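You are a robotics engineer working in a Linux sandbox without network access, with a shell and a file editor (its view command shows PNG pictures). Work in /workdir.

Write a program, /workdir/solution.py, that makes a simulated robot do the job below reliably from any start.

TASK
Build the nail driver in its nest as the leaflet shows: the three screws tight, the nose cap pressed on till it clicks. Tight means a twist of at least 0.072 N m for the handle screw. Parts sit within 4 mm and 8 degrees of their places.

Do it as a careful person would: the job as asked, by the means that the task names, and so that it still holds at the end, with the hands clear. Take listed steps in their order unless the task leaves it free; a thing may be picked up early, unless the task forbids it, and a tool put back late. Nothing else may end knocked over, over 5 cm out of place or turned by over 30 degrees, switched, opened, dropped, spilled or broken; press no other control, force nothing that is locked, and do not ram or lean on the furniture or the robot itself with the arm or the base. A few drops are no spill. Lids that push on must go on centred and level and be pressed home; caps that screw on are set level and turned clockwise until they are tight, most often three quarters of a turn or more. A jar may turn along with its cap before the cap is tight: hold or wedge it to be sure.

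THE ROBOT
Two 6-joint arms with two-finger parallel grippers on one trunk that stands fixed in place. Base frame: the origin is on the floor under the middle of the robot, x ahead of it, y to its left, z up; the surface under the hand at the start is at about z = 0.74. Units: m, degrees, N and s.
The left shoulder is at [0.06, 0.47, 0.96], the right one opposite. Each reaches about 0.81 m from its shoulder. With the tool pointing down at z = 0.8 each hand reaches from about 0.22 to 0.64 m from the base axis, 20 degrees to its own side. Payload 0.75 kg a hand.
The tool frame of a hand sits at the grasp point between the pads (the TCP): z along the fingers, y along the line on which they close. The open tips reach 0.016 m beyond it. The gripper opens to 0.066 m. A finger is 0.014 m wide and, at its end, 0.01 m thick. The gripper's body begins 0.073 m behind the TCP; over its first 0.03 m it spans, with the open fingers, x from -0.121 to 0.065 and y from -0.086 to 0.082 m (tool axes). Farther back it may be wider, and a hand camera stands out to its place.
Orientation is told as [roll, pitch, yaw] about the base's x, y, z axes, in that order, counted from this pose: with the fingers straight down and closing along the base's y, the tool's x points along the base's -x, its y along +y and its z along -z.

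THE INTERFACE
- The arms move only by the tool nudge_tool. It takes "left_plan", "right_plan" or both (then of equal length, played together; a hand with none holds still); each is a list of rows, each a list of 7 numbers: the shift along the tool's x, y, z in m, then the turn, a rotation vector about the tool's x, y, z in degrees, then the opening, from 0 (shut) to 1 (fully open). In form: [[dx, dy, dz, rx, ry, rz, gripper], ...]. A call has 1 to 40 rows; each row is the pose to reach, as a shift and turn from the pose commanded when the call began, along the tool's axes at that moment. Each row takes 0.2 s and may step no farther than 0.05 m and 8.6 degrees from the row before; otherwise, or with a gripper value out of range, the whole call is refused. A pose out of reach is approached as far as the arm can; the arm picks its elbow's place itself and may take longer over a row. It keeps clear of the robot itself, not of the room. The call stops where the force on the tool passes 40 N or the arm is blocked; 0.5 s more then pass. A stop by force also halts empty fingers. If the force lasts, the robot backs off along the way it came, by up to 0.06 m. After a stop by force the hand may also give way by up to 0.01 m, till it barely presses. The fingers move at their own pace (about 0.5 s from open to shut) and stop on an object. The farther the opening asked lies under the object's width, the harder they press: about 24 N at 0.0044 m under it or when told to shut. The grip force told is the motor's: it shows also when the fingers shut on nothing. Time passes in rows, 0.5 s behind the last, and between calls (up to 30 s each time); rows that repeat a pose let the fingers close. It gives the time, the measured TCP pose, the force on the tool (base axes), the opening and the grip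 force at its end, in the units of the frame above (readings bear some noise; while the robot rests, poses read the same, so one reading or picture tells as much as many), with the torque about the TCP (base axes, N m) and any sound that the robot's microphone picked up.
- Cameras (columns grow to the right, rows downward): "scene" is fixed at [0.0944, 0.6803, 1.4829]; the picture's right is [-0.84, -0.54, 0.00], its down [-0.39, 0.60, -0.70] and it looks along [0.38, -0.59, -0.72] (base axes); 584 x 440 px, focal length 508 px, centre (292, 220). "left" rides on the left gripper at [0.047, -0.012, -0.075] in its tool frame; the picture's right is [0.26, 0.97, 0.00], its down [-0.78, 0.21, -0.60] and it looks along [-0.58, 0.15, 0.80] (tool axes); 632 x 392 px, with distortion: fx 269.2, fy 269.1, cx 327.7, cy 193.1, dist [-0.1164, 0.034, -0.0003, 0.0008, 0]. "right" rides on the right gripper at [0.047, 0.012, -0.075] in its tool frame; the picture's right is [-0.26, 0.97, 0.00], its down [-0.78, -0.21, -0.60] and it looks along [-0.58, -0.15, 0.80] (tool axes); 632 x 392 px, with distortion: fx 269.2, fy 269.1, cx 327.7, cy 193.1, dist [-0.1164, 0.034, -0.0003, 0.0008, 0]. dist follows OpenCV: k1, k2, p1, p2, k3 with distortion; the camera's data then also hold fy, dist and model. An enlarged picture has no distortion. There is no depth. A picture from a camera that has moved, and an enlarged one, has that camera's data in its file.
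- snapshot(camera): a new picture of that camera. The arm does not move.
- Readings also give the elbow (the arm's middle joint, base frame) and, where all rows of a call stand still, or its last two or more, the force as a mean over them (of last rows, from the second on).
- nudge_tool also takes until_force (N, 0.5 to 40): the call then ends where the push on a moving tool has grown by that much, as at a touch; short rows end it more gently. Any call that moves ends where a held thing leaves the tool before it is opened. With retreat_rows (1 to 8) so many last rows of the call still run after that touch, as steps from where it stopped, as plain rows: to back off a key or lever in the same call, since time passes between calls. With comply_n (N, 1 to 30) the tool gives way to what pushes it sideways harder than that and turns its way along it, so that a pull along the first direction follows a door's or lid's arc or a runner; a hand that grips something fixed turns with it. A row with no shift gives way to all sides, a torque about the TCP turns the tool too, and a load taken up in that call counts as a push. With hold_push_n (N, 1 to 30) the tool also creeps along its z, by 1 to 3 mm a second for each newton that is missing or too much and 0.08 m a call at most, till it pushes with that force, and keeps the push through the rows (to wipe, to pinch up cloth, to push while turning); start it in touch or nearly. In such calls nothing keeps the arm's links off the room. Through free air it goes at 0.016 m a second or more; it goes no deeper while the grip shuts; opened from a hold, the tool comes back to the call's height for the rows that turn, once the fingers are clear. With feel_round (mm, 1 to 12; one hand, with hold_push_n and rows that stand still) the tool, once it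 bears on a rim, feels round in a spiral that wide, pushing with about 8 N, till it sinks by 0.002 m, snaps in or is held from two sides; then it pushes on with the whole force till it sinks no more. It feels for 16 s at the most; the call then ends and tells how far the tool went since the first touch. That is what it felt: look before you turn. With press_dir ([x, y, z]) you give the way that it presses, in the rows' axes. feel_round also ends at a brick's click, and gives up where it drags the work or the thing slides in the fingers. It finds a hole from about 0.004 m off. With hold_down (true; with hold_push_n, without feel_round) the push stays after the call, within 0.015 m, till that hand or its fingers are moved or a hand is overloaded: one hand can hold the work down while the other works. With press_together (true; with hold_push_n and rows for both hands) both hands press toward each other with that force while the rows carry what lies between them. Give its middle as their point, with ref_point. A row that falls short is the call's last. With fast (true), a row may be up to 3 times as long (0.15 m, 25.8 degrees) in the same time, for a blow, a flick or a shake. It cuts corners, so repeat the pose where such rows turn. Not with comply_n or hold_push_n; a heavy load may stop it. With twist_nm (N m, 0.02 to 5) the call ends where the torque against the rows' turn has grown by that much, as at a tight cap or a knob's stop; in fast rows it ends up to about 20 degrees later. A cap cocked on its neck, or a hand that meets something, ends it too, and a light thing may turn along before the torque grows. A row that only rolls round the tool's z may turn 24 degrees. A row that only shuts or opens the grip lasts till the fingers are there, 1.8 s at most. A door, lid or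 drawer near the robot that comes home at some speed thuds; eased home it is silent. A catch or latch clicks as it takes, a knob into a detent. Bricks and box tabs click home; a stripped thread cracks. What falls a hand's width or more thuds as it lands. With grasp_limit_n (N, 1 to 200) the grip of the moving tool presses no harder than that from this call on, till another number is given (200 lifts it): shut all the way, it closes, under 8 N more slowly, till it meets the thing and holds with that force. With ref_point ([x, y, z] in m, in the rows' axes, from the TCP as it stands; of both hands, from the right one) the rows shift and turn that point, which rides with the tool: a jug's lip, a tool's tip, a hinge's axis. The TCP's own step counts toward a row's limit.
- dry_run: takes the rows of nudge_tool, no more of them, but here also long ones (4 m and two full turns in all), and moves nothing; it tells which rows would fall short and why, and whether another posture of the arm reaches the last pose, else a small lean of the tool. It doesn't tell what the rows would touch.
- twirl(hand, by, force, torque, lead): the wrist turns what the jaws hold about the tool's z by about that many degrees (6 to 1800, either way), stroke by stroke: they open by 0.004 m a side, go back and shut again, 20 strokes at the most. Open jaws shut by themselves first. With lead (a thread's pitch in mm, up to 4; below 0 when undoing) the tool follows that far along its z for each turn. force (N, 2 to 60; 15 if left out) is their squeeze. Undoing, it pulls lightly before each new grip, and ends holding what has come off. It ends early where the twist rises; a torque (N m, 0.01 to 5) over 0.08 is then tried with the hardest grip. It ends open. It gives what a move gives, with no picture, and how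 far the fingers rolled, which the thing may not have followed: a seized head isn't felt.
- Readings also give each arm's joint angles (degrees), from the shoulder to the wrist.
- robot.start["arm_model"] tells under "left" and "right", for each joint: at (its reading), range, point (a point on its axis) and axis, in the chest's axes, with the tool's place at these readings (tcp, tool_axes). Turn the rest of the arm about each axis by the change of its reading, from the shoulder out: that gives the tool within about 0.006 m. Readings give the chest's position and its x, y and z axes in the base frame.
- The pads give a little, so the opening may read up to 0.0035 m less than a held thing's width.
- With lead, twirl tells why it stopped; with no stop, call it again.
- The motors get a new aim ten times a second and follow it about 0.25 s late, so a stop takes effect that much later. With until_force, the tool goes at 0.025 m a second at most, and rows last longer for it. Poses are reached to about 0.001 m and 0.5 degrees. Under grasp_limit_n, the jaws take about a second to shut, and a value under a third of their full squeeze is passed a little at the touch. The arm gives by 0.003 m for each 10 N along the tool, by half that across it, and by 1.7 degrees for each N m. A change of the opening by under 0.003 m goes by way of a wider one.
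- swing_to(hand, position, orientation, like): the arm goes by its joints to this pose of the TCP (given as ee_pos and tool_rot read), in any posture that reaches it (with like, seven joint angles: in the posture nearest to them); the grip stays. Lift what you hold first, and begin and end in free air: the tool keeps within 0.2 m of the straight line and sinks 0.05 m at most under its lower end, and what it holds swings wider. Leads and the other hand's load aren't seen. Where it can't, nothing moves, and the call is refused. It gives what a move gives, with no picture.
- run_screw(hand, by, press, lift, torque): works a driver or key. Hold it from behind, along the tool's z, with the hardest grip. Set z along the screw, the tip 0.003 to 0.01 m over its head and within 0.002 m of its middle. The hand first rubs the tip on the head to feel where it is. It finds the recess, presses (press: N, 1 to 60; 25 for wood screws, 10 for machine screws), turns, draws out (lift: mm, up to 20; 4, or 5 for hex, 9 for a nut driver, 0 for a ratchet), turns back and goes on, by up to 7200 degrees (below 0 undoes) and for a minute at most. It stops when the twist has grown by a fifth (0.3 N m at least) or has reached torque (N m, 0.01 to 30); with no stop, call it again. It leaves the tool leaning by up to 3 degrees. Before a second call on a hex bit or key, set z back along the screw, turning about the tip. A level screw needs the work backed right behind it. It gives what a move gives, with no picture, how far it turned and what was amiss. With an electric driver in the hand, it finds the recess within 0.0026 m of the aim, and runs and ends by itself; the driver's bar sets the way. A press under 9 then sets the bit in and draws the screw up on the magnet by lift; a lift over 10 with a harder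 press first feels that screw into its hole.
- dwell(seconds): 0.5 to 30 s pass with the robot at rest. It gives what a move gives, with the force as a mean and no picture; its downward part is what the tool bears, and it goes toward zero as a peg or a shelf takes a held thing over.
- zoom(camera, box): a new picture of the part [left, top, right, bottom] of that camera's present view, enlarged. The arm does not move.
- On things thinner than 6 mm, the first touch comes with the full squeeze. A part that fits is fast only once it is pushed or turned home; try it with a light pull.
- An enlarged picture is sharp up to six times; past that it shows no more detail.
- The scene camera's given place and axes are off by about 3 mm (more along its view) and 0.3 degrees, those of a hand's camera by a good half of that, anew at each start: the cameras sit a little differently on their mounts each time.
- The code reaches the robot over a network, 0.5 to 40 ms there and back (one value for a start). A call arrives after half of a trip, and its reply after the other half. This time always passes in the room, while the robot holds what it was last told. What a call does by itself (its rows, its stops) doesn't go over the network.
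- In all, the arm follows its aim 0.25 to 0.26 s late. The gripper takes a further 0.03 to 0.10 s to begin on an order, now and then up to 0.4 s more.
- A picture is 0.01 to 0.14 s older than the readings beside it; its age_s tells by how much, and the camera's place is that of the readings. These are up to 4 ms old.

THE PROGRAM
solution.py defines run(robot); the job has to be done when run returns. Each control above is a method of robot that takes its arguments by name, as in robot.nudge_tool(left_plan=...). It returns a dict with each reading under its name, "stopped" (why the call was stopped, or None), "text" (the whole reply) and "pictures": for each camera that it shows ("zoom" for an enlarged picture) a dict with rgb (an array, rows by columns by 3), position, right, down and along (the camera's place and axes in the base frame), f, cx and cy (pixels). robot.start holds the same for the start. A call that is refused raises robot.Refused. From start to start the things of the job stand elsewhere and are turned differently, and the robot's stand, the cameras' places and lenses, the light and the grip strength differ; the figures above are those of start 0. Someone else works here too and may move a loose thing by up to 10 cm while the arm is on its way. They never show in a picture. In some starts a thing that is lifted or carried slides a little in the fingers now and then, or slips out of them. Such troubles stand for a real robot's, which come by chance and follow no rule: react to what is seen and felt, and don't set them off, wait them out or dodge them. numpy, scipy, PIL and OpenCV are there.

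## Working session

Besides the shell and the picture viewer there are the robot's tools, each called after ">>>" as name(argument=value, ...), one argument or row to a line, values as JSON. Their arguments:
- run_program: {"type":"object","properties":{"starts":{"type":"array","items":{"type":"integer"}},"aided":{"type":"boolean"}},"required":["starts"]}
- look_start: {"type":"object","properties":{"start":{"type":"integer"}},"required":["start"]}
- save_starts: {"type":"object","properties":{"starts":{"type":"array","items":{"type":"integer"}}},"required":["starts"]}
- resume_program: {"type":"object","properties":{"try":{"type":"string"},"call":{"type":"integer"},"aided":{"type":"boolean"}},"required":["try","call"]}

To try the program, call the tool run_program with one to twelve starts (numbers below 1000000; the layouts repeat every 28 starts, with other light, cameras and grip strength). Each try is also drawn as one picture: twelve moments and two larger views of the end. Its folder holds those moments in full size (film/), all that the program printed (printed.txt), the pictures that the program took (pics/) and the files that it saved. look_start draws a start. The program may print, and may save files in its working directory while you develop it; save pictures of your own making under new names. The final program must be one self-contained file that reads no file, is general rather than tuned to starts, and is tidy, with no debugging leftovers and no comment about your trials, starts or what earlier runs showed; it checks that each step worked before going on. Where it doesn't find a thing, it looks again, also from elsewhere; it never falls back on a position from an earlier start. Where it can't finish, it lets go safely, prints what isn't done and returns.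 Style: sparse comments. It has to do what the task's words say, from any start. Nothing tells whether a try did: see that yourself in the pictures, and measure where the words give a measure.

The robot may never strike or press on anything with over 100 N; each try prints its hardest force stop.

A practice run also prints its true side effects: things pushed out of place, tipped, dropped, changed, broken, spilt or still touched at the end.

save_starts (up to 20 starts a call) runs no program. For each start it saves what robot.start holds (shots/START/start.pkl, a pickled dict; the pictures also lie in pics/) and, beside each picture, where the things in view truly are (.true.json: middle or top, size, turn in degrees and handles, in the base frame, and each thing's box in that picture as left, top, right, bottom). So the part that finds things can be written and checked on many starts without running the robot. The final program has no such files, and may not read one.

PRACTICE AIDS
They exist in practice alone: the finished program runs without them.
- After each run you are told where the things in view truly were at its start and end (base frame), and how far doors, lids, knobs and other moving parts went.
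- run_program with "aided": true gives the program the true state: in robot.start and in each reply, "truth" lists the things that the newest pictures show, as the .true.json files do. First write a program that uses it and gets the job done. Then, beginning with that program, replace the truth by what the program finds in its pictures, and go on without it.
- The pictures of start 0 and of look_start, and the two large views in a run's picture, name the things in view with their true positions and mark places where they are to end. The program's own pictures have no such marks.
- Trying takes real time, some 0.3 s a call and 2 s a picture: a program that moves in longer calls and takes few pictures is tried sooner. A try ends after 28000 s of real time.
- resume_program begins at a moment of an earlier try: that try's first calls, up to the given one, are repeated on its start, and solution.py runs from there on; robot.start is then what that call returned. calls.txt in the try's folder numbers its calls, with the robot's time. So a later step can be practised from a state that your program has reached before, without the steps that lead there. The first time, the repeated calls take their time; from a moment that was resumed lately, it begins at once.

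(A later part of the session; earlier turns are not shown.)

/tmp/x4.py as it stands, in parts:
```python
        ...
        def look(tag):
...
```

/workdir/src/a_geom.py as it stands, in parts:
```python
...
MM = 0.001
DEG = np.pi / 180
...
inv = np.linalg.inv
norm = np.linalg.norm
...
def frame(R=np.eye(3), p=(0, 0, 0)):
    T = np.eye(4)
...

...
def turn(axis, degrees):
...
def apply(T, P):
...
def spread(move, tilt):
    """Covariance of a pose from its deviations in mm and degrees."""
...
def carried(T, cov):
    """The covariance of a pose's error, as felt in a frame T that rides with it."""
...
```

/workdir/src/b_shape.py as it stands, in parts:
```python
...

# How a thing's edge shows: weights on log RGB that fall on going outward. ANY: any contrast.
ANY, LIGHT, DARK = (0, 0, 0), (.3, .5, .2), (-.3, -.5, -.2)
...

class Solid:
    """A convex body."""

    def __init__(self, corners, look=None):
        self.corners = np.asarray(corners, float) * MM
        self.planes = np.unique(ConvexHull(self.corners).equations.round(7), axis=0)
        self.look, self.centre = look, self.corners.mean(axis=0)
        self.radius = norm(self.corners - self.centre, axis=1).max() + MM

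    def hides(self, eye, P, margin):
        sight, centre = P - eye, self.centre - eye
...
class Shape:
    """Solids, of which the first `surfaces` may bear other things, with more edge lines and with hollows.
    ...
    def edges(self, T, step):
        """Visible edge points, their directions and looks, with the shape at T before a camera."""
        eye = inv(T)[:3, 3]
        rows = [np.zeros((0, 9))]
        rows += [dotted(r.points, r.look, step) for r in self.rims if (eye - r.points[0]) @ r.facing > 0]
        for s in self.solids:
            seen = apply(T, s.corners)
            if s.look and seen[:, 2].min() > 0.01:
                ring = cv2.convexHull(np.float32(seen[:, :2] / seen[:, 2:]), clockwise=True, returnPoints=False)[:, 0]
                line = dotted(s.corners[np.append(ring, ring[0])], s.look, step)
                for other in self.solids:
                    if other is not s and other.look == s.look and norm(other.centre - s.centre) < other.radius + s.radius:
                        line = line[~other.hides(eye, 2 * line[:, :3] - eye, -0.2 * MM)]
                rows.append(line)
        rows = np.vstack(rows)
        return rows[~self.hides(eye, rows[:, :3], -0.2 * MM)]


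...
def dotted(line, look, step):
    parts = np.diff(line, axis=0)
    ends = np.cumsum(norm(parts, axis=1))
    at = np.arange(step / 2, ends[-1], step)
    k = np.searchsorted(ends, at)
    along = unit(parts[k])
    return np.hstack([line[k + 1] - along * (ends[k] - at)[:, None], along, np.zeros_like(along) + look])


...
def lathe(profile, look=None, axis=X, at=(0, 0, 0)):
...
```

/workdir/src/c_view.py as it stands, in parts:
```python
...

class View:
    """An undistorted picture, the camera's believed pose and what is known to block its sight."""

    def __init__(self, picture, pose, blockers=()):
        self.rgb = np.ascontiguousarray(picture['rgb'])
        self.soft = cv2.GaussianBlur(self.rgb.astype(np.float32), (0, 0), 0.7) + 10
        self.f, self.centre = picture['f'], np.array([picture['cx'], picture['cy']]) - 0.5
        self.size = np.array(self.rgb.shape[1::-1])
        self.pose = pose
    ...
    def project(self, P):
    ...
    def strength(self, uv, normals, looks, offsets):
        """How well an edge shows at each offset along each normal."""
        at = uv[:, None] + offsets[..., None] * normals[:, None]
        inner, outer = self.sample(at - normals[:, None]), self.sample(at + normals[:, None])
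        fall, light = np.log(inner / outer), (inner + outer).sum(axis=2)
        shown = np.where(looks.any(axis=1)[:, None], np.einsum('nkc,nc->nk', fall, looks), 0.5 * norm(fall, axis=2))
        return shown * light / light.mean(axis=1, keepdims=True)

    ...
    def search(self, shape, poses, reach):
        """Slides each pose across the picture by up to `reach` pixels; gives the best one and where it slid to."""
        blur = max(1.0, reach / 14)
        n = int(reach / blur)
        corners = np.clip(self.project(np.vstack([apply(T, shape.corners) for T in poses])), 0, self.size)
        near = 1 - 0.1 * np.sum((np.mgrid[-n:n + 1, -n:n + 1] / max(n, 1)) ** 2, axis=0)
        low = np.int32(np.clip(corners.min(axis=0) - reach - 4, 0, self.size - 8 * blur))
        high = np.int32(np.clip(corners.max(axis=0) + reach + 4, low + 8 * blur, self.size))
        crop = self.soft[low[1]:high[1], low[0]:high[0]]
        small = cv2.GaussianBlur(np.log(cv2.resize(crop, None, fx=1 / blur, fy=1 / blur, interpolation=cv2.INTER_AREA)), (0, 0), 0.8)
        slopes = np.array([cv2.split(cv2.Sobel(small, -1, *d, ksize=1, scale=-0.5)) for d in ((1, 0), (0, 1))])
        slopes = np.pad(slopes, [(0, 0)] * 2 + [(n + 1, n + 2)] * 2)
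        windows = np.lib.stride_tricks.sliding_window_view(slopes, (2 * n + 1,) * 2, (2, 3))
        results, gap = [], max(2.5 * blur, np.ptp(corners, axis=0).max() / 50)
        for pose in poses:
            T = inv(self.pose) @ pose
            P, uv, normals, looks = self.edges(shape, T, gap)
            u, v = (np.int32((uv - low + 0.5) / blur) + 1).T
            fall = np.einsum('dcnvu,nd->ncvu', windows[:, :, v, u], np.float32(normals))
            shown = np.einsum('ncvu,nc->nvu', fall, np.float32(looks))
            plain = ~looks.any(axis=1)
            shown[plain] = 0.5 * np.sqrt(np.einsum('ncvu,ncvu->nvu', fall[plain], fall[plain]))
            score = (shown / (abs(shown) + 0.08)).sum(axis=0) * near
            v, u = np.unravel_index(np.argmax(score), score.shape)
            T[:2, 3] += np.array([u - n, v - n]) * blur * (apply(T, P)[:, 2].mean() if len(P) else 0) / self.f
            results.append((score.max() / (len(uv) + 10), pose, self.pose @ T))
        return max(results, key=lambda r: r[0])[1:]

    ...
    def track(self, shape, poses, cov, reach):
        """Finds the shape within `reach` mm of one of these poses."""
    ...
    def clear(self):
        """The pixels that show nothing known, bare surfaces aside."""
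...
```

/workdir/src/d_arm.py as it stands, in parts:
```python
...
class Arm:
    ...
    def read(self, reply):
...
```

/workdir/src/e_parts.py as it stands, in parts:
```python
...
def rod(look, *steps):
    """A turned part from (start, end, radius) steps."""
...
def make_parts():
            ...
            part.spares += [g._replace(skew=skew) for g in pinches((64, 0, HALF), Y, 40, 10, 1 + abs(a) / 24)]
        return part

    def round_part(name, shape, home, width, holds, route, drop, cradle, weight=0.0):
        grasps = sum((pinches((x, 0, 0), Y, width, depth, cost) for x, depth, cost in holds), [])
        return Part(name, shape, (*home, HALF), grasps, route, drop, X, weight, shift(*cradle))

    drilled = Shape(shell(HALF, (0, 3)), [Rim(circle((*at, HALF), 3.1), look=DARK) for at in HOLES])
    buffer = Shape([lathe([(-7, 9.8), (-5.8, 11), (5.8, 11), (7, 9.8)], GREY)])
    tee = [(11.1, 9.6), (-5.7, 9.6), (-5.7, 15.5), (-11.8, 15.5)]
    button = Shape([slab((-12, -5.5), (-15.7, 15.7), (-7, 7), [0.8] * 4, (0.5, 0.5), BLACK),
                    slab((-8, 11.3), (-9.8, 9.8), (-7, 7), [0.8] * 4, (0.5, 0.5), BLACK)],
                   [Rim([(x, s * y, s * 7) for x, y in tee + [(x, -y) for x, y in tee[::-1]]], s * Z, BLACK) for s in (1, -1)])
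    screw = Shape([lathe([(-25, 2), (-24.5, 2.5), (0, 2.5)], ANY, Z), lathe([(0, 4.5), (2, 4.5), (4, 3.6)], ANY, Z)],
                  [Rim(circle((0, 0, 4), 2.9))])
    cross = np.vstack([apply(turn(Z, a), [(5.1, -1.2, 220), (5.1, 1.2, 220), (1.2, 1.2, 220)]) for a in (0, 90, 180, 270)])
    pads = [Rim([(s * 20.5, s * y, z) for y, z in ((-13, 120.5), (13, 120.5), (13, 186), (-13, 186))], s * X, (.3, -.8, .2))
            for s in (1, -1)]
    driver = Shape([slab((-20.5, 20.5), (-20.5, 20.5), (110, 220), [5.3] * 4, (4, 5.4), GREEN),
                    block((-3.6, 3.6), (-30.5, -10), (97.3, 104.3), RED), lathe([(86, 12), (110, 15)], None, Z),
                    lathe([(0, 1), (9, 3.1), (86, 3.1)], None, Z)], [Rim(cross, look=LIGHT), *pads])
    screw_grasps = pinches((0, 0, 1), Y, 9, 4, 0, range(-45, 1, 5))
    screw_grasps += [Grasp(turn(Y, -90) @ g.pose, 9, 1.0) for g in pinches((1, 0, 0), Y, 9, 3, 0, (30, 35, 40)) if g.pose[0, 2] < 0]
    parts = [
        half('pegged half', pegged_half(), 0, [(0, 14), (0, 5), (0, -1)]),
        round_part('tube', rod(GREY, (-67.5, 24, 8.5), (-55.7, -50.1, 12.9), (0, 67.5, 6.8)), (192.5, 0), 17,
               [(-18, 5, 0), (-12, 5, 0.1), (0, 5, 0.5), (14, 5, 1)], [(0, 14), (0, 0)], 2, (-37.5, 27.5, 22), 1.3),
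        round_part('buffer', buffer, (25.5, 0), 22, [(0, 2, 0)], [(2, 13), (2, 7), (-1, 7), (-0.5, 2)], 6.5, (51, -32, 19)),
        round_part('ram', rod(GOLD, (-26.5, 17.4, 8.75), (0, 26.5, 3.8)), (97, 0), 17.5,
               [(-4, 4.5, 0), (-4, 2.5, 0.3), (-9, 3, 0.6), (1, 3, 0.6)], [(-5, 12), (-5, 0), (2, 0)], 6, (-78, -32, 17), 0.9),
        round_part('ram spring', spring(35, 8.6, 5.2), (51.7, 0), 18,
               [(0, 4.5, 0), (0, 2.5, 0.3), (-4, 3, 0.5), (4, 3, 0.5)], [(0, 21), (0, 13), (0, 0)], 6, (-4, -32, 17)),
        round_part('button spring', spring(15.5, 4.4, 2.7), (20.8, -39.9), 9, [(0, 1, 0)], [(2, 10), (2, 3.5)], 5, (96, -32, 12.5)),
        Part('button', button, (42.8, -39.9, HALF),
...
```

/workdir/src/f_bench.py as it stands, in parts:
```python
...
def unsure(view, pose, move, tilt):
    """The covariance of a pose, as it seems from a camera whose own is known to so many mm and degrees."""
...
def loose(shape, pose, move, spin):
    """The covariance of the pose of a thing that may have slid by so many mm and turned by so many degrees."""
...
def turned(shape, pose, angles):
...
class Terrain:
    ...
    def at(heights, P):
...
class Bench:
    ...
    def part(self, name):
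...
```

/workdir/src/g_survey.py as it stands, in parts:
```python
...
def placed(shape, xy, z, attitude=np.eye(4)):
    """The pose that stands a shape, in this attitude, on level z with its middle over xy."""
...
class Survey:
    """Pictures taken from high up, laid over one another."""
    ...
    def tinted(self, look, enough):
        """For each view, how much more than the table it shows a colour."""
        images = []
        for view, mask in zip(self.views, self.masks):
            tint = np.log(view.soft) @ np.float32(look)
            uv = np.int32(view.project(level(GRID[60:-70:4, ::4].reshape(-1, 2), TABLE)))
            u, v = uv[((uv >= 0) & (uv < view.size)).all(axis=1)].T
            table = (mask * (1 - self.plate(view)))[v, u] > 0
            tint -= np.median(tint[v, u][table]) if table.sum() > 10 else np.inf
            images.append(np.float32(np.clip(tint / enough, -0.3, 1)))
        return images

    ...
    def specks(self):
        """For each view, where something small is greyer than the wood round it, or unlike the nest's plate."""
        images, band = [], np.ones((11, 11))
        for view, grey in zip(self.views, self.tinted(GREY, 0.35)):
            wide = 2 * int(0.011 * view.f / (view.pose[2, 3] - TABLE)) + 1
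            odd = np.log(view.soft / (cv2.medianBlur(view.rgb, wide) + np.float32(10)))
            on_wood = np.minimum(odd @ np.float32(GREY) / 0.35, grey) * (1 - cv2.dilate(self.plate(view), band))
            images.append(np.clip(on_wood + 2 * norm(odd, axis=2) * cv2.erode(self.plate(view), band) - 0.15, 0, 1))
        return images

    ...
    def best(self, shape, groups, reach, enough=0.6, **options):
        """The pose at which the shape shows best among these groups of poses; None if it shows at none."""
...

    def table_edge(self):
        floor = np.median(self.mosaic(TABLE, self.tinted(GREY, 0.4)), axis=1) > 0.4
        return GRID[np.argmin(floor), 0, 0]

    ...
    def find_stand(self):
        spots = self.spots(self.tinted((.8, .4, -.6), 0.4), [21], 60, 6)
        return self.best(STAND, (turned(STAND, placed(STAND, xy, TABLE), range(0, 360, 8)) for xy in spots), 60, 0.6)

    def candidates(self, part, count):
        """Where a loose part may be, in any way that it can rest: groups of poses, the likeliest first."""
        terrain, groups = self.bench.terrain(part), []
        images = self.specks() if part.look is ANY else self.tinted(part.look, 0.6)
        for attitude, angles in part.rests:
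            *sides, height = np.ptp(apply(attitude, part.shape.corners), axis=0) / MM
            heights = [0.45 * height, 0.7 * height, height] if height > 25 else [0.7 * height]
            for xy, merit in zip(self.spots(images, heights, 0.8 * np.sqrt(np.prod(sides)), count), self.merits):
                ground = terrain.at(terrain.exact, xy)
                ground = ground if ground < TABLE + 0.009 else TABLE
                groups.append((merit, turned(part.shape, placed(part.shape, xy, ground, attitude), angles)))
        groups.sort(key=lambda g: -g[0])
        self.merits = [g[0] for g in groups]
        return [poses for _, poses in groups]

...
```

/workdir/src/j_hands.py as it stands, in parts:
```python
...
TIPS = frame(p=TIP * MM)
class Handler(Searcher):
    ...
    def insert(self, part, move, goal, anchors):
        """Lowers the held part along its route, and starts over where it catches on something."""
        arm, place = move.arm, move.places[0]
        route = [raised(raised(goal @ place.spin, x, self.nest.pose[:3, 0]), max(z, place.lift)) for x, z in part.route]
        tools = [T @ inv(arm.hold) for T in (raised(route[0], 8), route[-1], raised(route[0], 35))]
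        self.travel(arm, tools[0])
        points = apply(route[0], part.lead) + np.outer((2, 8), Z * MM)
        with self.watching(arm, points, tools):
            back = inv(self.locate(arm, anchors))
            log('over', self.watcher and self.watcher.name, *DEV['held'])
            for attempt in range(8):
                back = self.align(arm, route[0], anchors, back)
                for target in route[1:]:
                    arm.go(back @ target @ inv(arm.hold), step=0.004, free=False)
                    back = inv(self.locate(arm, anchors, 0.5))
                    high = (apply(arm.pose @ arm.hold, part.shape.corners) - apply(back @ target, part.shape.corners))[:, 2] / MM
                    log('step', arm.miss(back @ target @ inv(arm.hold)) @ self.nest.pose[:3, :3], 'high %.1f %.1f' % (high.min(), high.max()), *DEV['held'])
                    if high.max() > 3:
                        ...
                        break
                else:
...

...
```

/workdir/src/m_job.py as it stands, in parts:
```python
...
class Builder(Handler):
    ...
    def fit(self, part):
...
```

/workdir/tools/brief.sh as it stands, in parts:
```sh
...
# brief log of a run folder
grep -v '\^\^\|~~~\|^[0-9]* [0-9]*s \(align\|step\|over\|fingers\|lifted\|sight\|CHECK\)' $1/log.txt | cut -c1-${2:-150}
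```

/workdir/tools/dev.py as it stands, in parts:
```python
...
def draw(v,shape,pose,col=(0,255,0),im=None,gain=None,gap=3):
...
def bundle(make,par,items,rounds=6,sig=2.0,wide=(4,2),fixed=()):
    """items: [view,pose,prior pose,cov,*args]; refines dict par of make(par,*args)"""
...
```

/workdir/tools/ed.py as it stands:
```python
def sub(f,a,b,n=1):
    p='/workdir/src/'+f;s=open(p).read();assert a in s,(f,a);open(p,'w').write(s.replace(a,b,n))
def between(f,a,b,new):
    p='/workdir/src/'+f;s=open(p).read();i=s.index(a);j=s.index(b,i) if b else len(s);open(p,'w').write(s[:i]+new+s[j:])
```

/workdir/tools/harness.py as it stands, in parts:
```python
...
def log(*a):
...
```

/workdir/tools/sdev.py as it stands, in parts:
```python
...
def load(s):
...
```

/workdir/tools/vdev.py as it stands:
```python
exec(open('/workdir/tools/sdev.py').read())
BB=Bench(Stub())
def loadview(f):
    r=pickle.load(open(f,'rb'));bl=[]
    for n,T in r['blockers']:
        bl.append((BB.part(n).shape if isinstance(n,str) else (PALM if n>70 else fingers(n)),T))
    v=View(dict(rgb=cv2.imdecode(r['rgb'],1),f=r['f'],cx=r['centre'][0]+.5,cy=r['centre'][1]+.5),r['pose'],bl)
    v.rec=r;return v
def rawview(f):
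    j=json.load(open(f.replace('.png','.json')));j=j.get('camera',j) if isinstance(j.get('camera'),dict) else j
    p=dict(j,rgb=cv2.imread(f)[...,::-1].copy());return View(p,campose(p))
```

View /tmp/m.png

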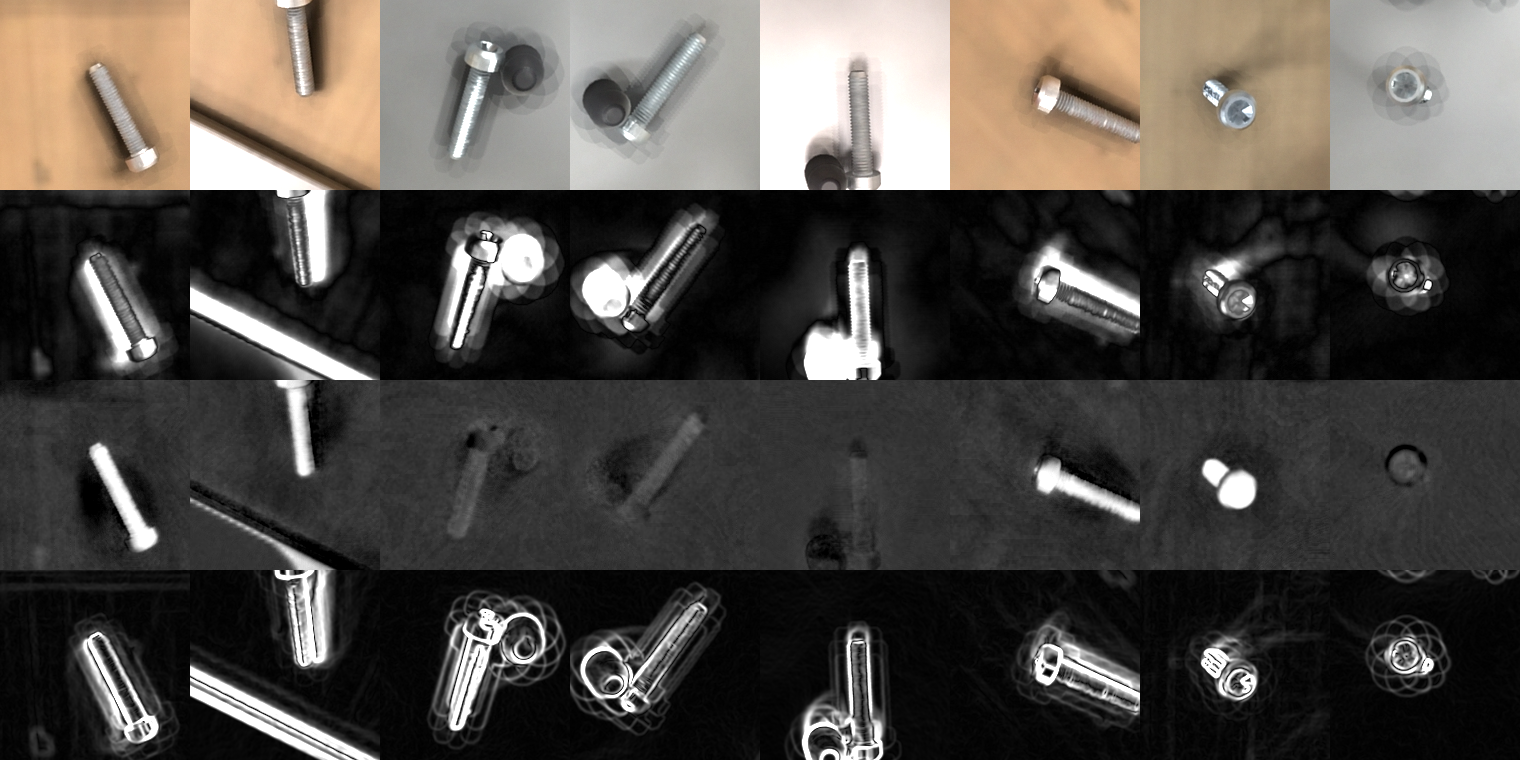

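```bash
cd /workdir; cat > /tmp/p5.py <<'EOF'
exec(open('/workdir/tools/ed.py').read())
between('b_shape.py','# How a thing','\n\nclass Solid','''# How a thing's edge shows: weights on log RGB that fall on going outward, and on any contrast where that fails.
ANY, LIGHT, DARK = (0, 0, 0, .5), (.3, .5, .2, 0), (-.3, -.5, -.2, 0)
BLACK, STEEL, METAL = (-1.7, -.25, 1.45, 0), (-1.3, 0, .7, 0), (-1.5, 0, 1.5, .5)
GREY, GOLD, RED, GREEN = (-1.5, 0, 1.5, 0), (.6, .4, -1, 0), (1, -.7, -.3, 0), (-1, 1, 0, 0)
WOOD, PAD = (.8, .4, -.6, 0), (.3, -.8, .2, 0)
''')
sub('b_shape.py','np.zeros((0, 9))','np.zeros((0, 10))')
sub('b_shape.py','np.zeros_like(along) + look','np.tile(look, (len(at), 1))')
sub('c_view.py',"""        shown = np.where(looks.any(axis=1)[:, None], np.einsum('nkc,nc->nk', fall, looks), 0.5 * norm(fall, axis=2))
""","""        shown, plain = np.einsum('nkc,nc->nk', fall, looks[:, :3]), looks[:, 3:]
        shown = np.where((shown.max(axis=1, keepdims=True) < 0.09) & (plain > 0), plain * norm(fall, axis=2), shown)
""")
between('c_view.py',"            shown = np.einsum('ncvu,nc->nvu'","            v, u = np.unravel_index","""            score = agreement(fall, looks).sum(axis=0) * near
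""")
sub('c_view.py','class View:','''def agreement(fall, looks):
    """How well the falls of log RGB (points, colours, rows, columns) across edge points agree with their looks."""
    shown = np.einsum('ncvu,nc->nvu', fall, np.float32(looks[:, :3]))
    shown, plain = shown / (abs(shown) + 0.08), looks[:, 3] > 0
    contrast = np.sqrt(np.einsum('ncvu,ncvu->nvu', fall[plain], fall[plain]))
    shown[plain] += contrast / (contrast + 0.16) * (1 - np.maximum(shown[plain], 0))
    return shown


class View:''')
sub('e_parts.py','(.3, -.8, .2))','PAD)')
sub('g_survey.py','(.8, .4, -.6)','WOOD')
sub('g_survey.py','np.float32(look)','np.float32(look[:3])')
sub('g_survey.py','np.float32(GREY)','np.float32(GREY[:3])')
sub('g_survey.py','part.look is ANY','part.look is METAL')
sub('e_parts.py',"lathe([(-25, 2), (-24.5, 2.5), (0, 2.5)], ANY, Z), lathe([(0, 4.5), (2, 4.5), (4, 3.6)], ANY, Z)","lathe([(-25, 2), (-24.5, 2.5), (0, 2.5)], METAL, Z), lathe([(0, 4.5), (2, 4.5), (4, 3.6)], METAL, Z)")
sub('e_parts.py',"(7, 9.8)], GREY)","(7, 9.8)], METAL)")
sub('e_parts.py',"rod(GREY","rod(METAL",2)
sub('g_survey.py','    def table_edge(self):','''    def scan(self, part, point, reach, count=4):
        """The poses within `reach` mm of a point in which a part's outline shows best in all views together."""
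        terrain, found = self.bench.terrain(part), []
        steps = np.arange(-reach, reach + 1, 1.25) * MM
        shifts = np.dstack([*np.meshgrid(steps, steps), np.zeros((len(steps),) * 2)])
        floors = terrain.at(terrain.exact, point + shifts)
        levels, counts = np.unique(floors.round(4), return_counts=True)
        slopes = []
        for view, mask in zip(self.views, self.masks):
            blur = 0.45 * MM * view.f / norm(view.pose[:3, 3] - point)
            smooth = cv2.GaussianBlur(np.log(view.soft), (0, 0), blur)
            slopes.append([cv2.Sobel(smooth, -1, *d, ksize=1, scale=-blur) * mask[..., None] for d in ((1, 0), (0, 1))])
        for ground, (attitude, angles) in itertools.product(levels[counts > 0.12 * floors.size], part.rests):
            for pose in turned(part.shape, placed(part.shape, point[:2], ground, attitude), angles):
                score, points = 0, 30
                for view, slope in zip(self.views, slopes):
                    P, _, normals, looks = view.edges(part.shape, inv(view.pose) @ pose, 9)
                    if len(P):
                        uv = np.float32(view.project(apply(pose, P)[:, None] + shifts.reshape(-1, 3)))
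                        fall = sum(cv2.remap(s, uv, None, cv2.INTER_LINEAR) * n[:, None, None] for s, n in zip(slope, normals.T))
                        fall = np.moveaxis(fall.reshape(-1, *shifts.shape), -1, 1)
                        score, points = score + cv2.dilate(agreement(fall, looks).sum(axis=0), np.ones((2, 2))), points + len(P)
                score = score / points * (abs(cv2.erode(floors, np.ones((5, 5))) - ground) < MM)
                found.append((score.max(), frame(p=shifts.reshape(-1, 3)[score.argmax()]) @ pose))
        found.sort(key=lambda f: -f[0])
        self.merits = [f[0] for f in found[:count]]
        return [pose for _, pose in found[:count]]

    def table_edge(self):''')
EOF
python3 /tmp/p5.py
cat > /tmp/a6.py <<'EOF'
exec(open('/workdir/tools/vdev.py').read())
import re,os
def triple(fs):
    S=Survey(BB,[]);S.views=[loadview(f) for f in fs];S.masks=[v.clear() for v in S.views]
    for t in BB.things: t.pose=None
    for n,T in S.views[0].rec['blockers']:
        if isinstance(n,str) and n!='screw': BB.part(n).pose=T
    return S
ims=[]
for run in sys.argv[1:]:
  for line in open(run+'/log.txt'):
    m=re.match(r'(\d+) \d+s inspect (\w+) \[(.*?)\] (\d) (\S+) (\S+)',line)
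    if not m or m[4]=='0': continue
    fs=sorted(glob.glob('%s/v%04d_*.pkl'%(run,int(m[1]))))[:3];part=BB.part(m[2]);pt=np.array(m[3].split(),float)*MM
    S=triple(fs);t=time.time();poses=S.scan(part,pt,18);t1=time.time()
    pose=S.best(part.shape,[[p] for p in poses],3,0)
    if pose is None: print(m[1],'none');continue
    print(run[-2:],m[1],m[2],(pt[:2]/MM).round(),m[5],'-> %.2f'%S.score,np.array(S.merits[:2]),(apply(pose,part.shape.middle)/MM).round(),pose[2,2].round(1),'%.1f %.1f'%(t1-t,time.time()-t1),flush=True)
    v=S.views[0];im=draw(v,part.shape,pose)[96:296,216:416].copy();cv2.putText(im,'%s %.2f'%(m[1],S.score),(3,14),0,.5,(255,255,0),1);ims.append(im)
ims+=[ims[0]*0]*(-len(ims)%8);cv2.imwrite('/tmp/m.png',np.vstack([np.hstack(ims[i:i+8]) for i in range(0,len(ims),8)])[...,::-1])
EOF
python3 /tmp/a6.py runs/031_start66 > /tmp/o.txt; cut -c1-120 /tmp/o.txt | head -8; wc -l /tmp/o.txt
```

```text
66 79 button [ 398. -218.] 0.70 -> 0.72 [0.51 0.47] [ 397. -219.  747.] 1.0 3.9 1.4
66 85 screw [370. -72.] 0.73 -> 0.64 [0.4  0.28] [371. -72. 760.] 1.0 0.8 1.2
66 91 screw [392. -16.] 0.71 -> 0.54 [0.36 0.27] [393. -17. 760.] 1.0 1.2 1.2
66 97 screw [ 376. -102.] 0.71 -> 0.59 [0.33 0.31] [ 377. -103.  760.] 1.0 1.1 1.4
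66 121 screw [332. -89.] 0.77 -> 0.66 [0.47 0.29] [332. -90. 760.] 1.0 0.9 1.3
66 147 screw [389. 109.] 0.57 -> 0.59 [0.64 0.59] [384. 116. 744.] 0.1 1.2 1.5
66 163 screw [380. 126.] 0.46 -> 0.51 [0.65 0.57] [385. 116. 744.] 0.1 0.9 1.4
66 169 screw [332.  70.] 0.41 -> 0.32 [0.34 0.33] [318.  81. 749.] 0.1 1.7 1.4
53 /tmp/o.txt
```

View /tmp/m.png

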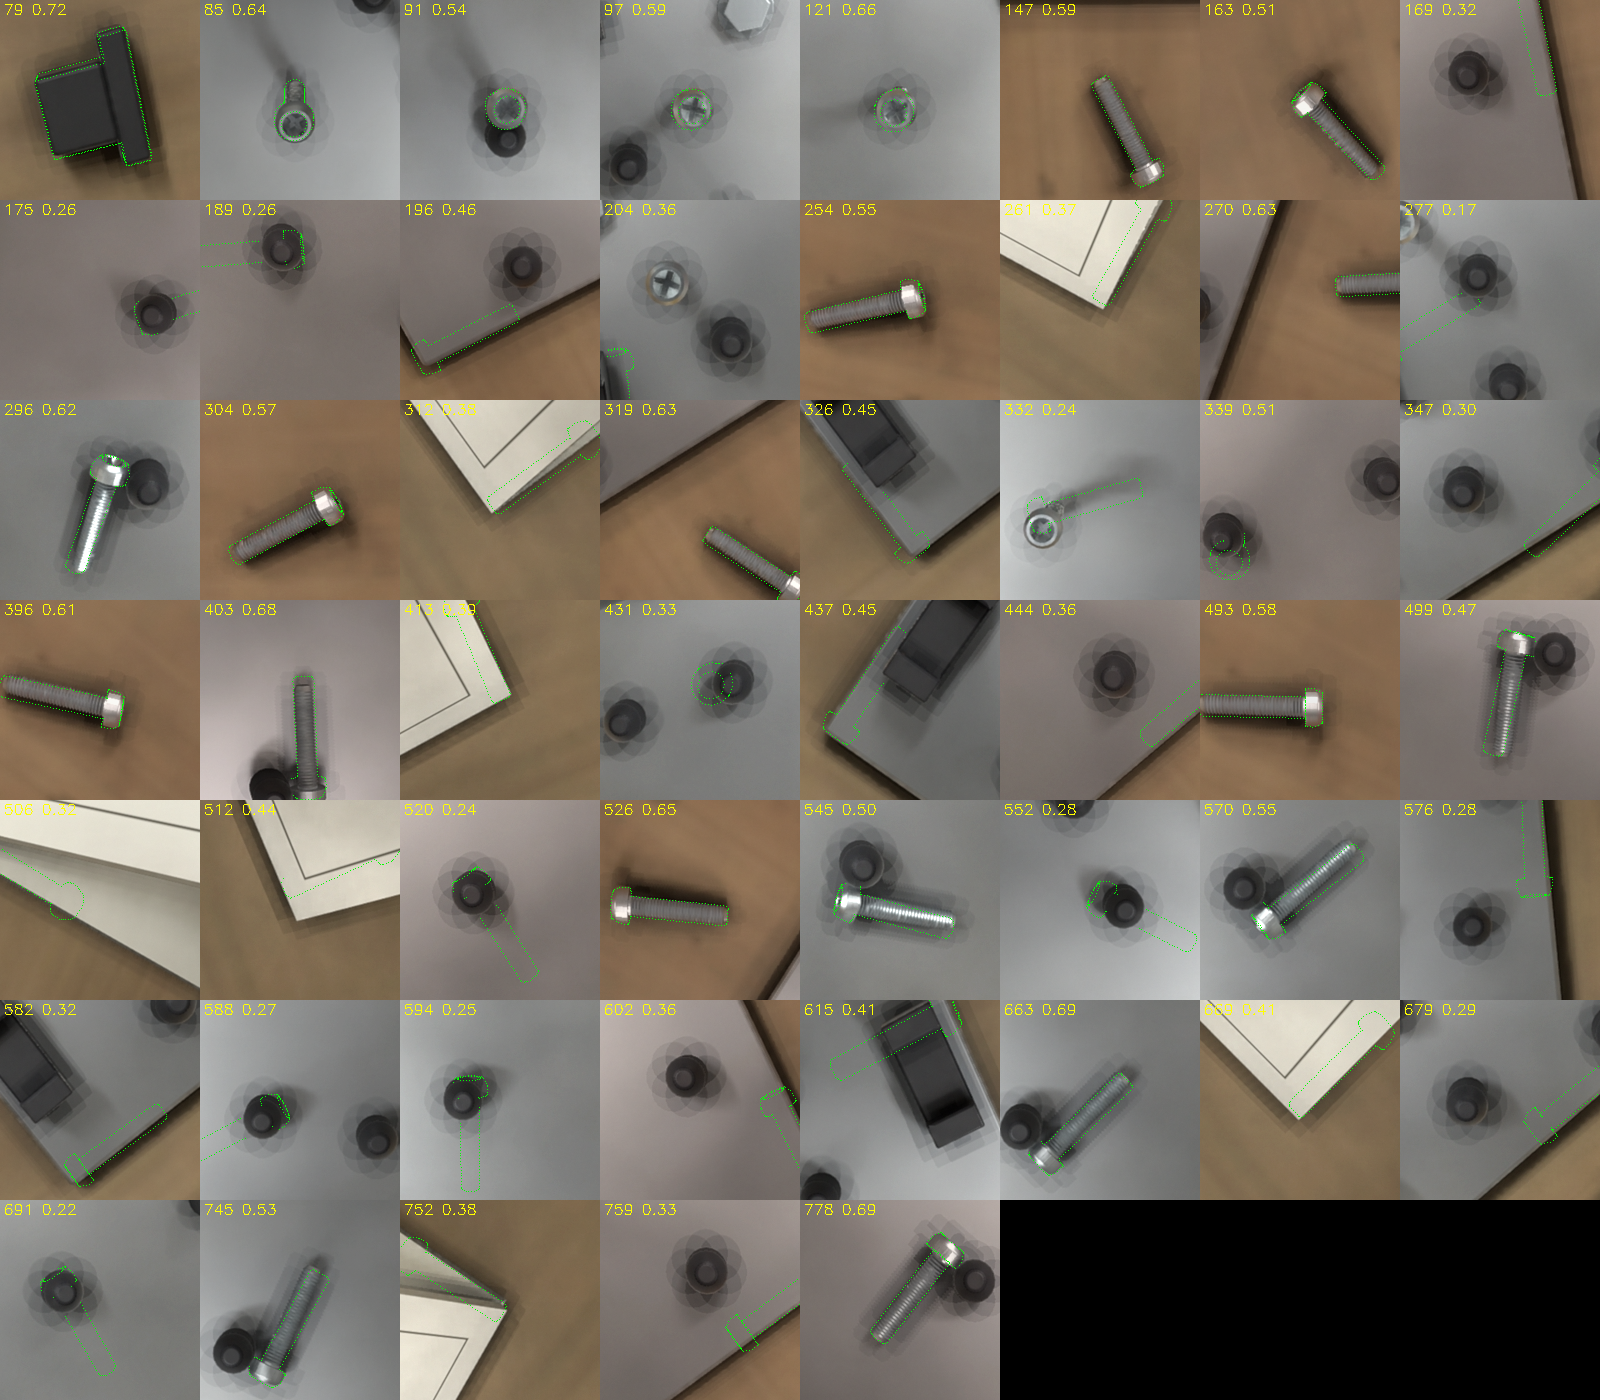

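```bash
cd /workdir; cat > /tmp/a7.py <<'EOF'
exec(open('/workdir/tools/vdev.py').read())
src=open('/tmp/a6.py').read();exec(src[src.index('def triple'):src.index('ims=[]')])
part=BB.part('screw');items=[]
for run,n,pt in [(66,147,(384,116)),(66,163,(384,116)),(66,254,(384,116)),(66,304,(384,116)),(66,396,(384,116)),(66,526,(384,116)),(66,403,(400,-18)),(66,778,(400,-18)),(66,663,(400,-18))]:
    S=triple(sorted(glob.glob('runs/031_start%d/v%04d_*.pkl'%(run,n)))[:3]);pose=S.best(part.shape,[[p] for p in S.scan(part,np.r_[pt,745]*MM,8)],3,0)
    for v in S.views:
        cov=loose(part.shape,pose,2,2)+unsure(v,pose,1,.2);items.append([v,v.track(part.shape,[pose],cov,3)[0],pose,cov])
def make(p): return Shape([lathe([(-p['L'],p['r']-.5),(-p['L']+.5,p['r']),(0,p['r'])],METAL,Z),lathe([(0,p['R']),(p['h1'],p['R']),(p['h'],p['R2'])],METAL,Z)])
bundle(make,dict(L=25,r=2.5,R=4.5,h1=2,h=4,R2=3.6),items[:18],4,1.)
bundle(make,dict(L=25,r=2.5,R=4.5,h1=2,h=4,R2=3.6),items[18:],4,1.)
ims=[]
for it in items[0:27:4]:
    v,T=it[:2];c=np.int32(v.project(apply(T,part.shape.middle)));big=cv2.resize(np.uint8(np.clip(v.rgb*1.5,0,255))[c[1]-70:c[1]+70,c[0]-70:c[0]+70],None,fx=3,fy=3,interpolation=cv2.INTER_CUBIC)
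    for p in v.edges(part.shape,inv(v.pose)@T,2)[1]: q=np.int32((p-c+70.5)*3);big[np.clip(q[1],0,419),np.clip(q[0],0,419)]=(0,255,0)
    ims.append(big)
cv2.imwrite('/tmp/m.png',np.vstack([np.hstack(ims[:3]),np.hstack(ims[4:7])])[...,::-1])
EOF
python3 /tmp/a7.py
```

```text
good 0.559 step 0.35
good 0.780 step 0.11
good 0.794 step 0.05
good 0.795 step 0.03
L=24.49(0.08) r=2.25(0.02) R=4.26(0.05) h1=2.20(0.36) h=3.97(0.07) R2=3.41(0.17)
good 0.675 step 0.48
good 0.724 step 0.20
good 0.725 step 0.13
good 0.730 step 0.05
L=24.77(0.12) r=2.34(0.03) R=4.50(0.07) h1=2.85(0.29) h=4.13(0.11) R2=3.52(0.17)
```

View /tmp/m.png

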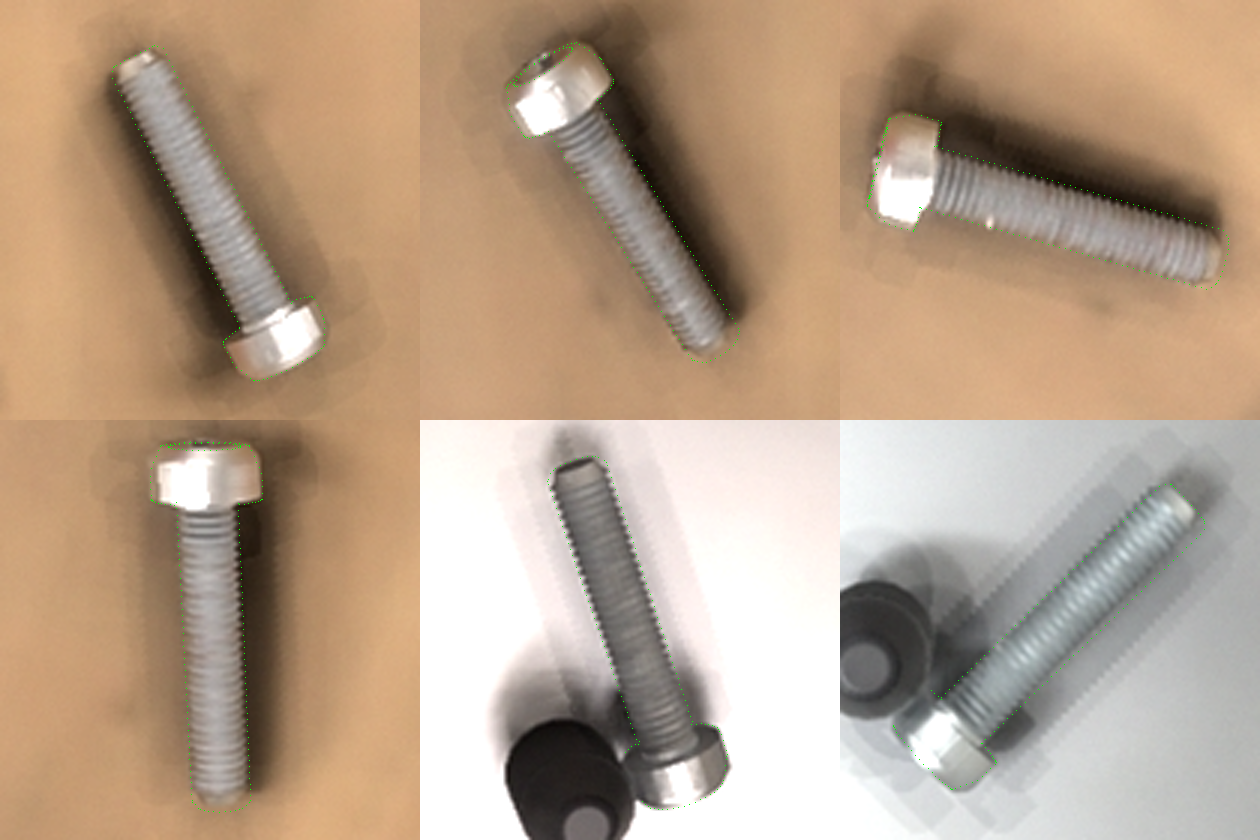

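```bash
cd /workdir; sed -n '9,24p' runs/031_start66/log.txt | cut -c1-150; cd runs/031_start66; ls v012[2-9]*.png v013*.png; python3 ../../tools/mont.py /tmp/m.png 2 0.9 v012[2-9]*.png v013*.png
```

```text
97 174s ASIDE screw 0.2 ('right', array([155.25, -76.94,  14.5 ]))
99 179s sight screw 0.74 [ 0.07 -0.28  0.15  0.01 -0.05 -0.12]
102 181s pick miss [-0.13  0.23 -0.82] width 7.6
104 183s lifted [0.67] [-0.37  0.51  1.16 -2.11 -1.41  0.  ]
112 193s set down [0.77] [ 0.11  0.   -0.06 -0.17  0.25  0.  ]
113 194s set down [ 0.05 -0.37 -0.06]
115 196s TRUTH [([0.395, -0.018, 0.76], 0, 47.0), ([0.38, -0.104, 0.76], 0, 155.0), ([0.334, -0.091, 0.767], 2, 44.0)]
121 203s inspect screw [332.12 -89.17 760.5 ] 2 0.77 1.0
121 203s ASIDE screw 0.6 ('left', array([-43.25, -21.9 ,   8.5 ]))
124 208s sight screw 0.80 [-0.17 -0.29  0.1  -0.07  0.02  4.97]
128 211s pick miss [ 0.81  0.16 -0.18] width 7.8
130 213s lifted [0.5] [-1.05 -0.52  1.16  0.3  -6.03 -0.07]
138 224s set down [0.72] [-0.23  0.   -0.1  -0.07 -3.19 -0.  ]
139 225s set down [-1.52  0.23 -3.19]
141 227s TRUTH [([0.392, 0.106, 0.762], 14, -151.0), ([0.38, -0.104, 0.76], 0, 155.0), ([0.334, -0.091, 0.76], 0, 44.0)]
147 234s inspect screw [389.13 108.69 754.5 ] 3 0.57 False
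v0124_020.png
v0130_021.png
v0132_022.png
v0138_023.png
```

View /tmp/m.png

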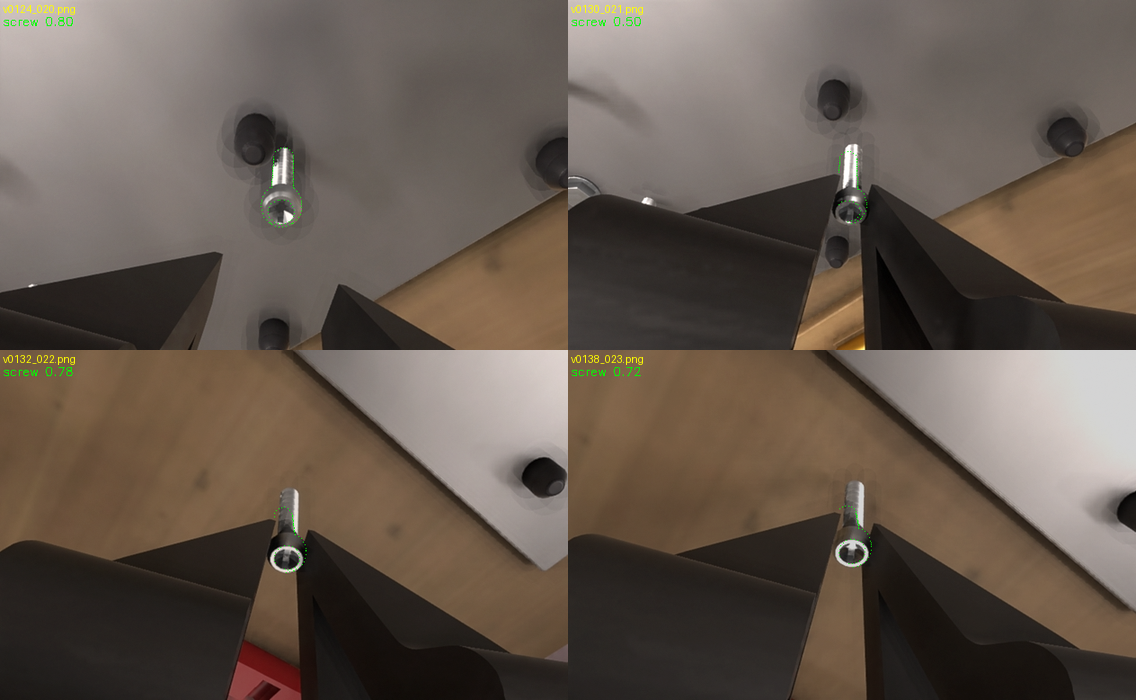

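```bash
cd /workdir; cat > /tmp/p6.py <<'EOF'
exec(open('/workdir/tools/ed.py').read())
sub('e_parts.py',"lathe([(-25, 2), (-24.5, 2.5), (0, 2.5)], METAL, Z), lathe([(0, 4.5), (2, 4.5), (4, 3.6)], METAL, Z)","lathe([(-24.9, 1.7), (-24.1, 2.3), (0, 2.3)], METAL, Z), lathe([(0, 4.4), (2.6, 4.4), (4, 3.5)], METAL, Z)")
EOF
python3 /tmp/p6.py
cat > /tmp/a8.py <<'EOF'
exec(open('/workdir/tools/vdev.py').read())
part=BB.part('screw');ims=[]
fs=[f for r in ('031_start66','031_start58','022_start3') for f in sorted(glob.glob('runs/%s/v*.pkl'%r))]
recs=[]
for f in fs:
    r=pickle.load(open(f,'rb'));fit=[x for x in r['fits'] if x[0]=='screw']
    w=[b for b in r['blockers'] if not isinstance(b[0],str)]
    if fit and len(w)==1 and w[0][0]<10: recs.append((f,fit[-1][1],w[0][1]))
print(len(recs))
for f,T,hand in recs[::max(1,len(recs)//23)][:24]:
    v=loadview(f);v.blockers=[b for b in v.blockers if b[0] is not part.shape or norm(apply(inv(b[1]),[0,0,0])-apply(inv(v.pose)@T,[0,0,0]))>.01]
    out=[]
    for a0 in (-6,0,6):
        hold=TIPS@turn(Y,a0)@inv(TIPS)@inv(hand)@T;doubt=1
        cov=carried(inv(TIPS)@hold,spread(np.array([2,.5,2])*doubt,np.array([1.5,4,1.5])*doubt))
        seen,c,share=v.track(part.shape,[hand@TIPS@turn(Y,a)@inv(TIPS)@hold for a in (0,-4,4,-8,8)],cov,3)
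        tip=apply(inv(hand)@seen,part.lead)/MM
        out.append('%5.1f %5.1f %.2f'%(np.arctan2(*(inv(hand)@seen)[[0,2],2]*-1)/DEG,tip[0],share))
        if a0==0: c=np.int32(v.project(apply(seen,part.shape.middle)));c=np.clip(c,100,(532,292));ims.append(draw(v,part.shape,seen)[c[1]-100:c[1]+100,c[0]-60:c[0]+60])
    print(f[9:-4],' | '.join(out))
ims+=[ims[0]*0]*(-len(ims)%12);cv2.imwrite('/tmp/m.png',np.vstack([np.hstack(ims[i:i+12]) for i in range(0,len(ims),12)])[...,::-1])
EOF
python3 /tmp/a8.py
```

```text
44
start66/v0104_014  -0.8   2.7 0.68 |  -1.4   2.7 0.68 |  -0.8   2.7 0.68
start66/v0106_015 -17.8  -4.6 0.71 |  -2.4   2.3 0.77 |  -4.4   1.3 0.78
start66/v0112_016  -0.6   3.2 0.83 |  -1.2   3.0 0.81 |  -0.6   3.2 0.83
start66/v0130_021   5.6   4.5 0.56 |   7.2   5.3 0.51 |   9.3   7.1 0.78
start66/v0132_022  -2.4   1.6 0.57 |  10.2   7.8 0.79 |  10.4   7.7 0.79
start66/v0138_023  -6.0  -0.1 0.67 |   5.4   6.2 0.61 |   8.6   7.7 0.65
start58/v0105_014   0.1   3.6 0.72 |  -0.0   3.6 0.71 |   0.1   3.6 0.72
start58/v0107_015  -9.3  -0.8 0.63 |   0.3   3.6 0.80 |   0.3   3.6 0.80
start58/v0109_016   0.4   3.5 0.85 |  -0.7   3.2 0.79 |   0.4   3.5 0.85
start58/v0665_252   4.7   4.4 0.74 |   5.3   4.7 0.83 |   4.7   4.4 0.74
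start58/v0668_253   6.0   5.0 0.85 |   5.8   5.0 0.91 |   6.0   5.0 0.85
start58/v0675_255   6.5   4.9 0.64 |   6.4   4.8 0.64 |   6.5   4.9 0.64
start58/v0679_257   7.0   5.0 0.66 |   6.7   4.9 0.66 |   7.0   5.0 0.66
start58/v0682_259   8.8   5.6 0.63 |   7.9   5.3 0.65 |   8.8   5.6 0.63
start58/v0685_261  -4.4  -0.2 0.67 |  -1.3   1.5 0.62 |   3.6   3.5 0.57
start58/v0700_267  10.2   7.8 0.96 |  10.1   7.8 0.97 |  10.2   7.8 0.96
start58/v0703_268  10.7   7.8 0.77 |  10.5   7.9 0.74 |  10.7   7.8 0.77
start58/v0708_270  10.9   8.7 0.69 |  13.5  10.0 0.73 |  10.9   8.7 0.69
start58/v0711_272   6.8   7.4 0.64 |   6.2   7.2 0.65 |   6.8   7.4 0.64
start58/v0714_274   0.6   4.5 0.60 |  -2.2   3.1 0.66 |   0.6   4.5 0.60
start58/v0729_280  -0.7   3.1 0.75 |  -0.1   3.1 0.66 |   1.9   3.6 0.49
start58/v0732_281   2.1   4.5 0.77 |   0.8   3.9 0.77 |   2.1   4.5 0.77
start58/v0736_283   0.3   4.3 0.79 |   0.2   4.3 0.79 |   0.3   4.3 0.79
start58/v0739_285   0.4   4.5 0.64 |  -0.1   4.3 0.67 |   0.4   4.5 0.64
```

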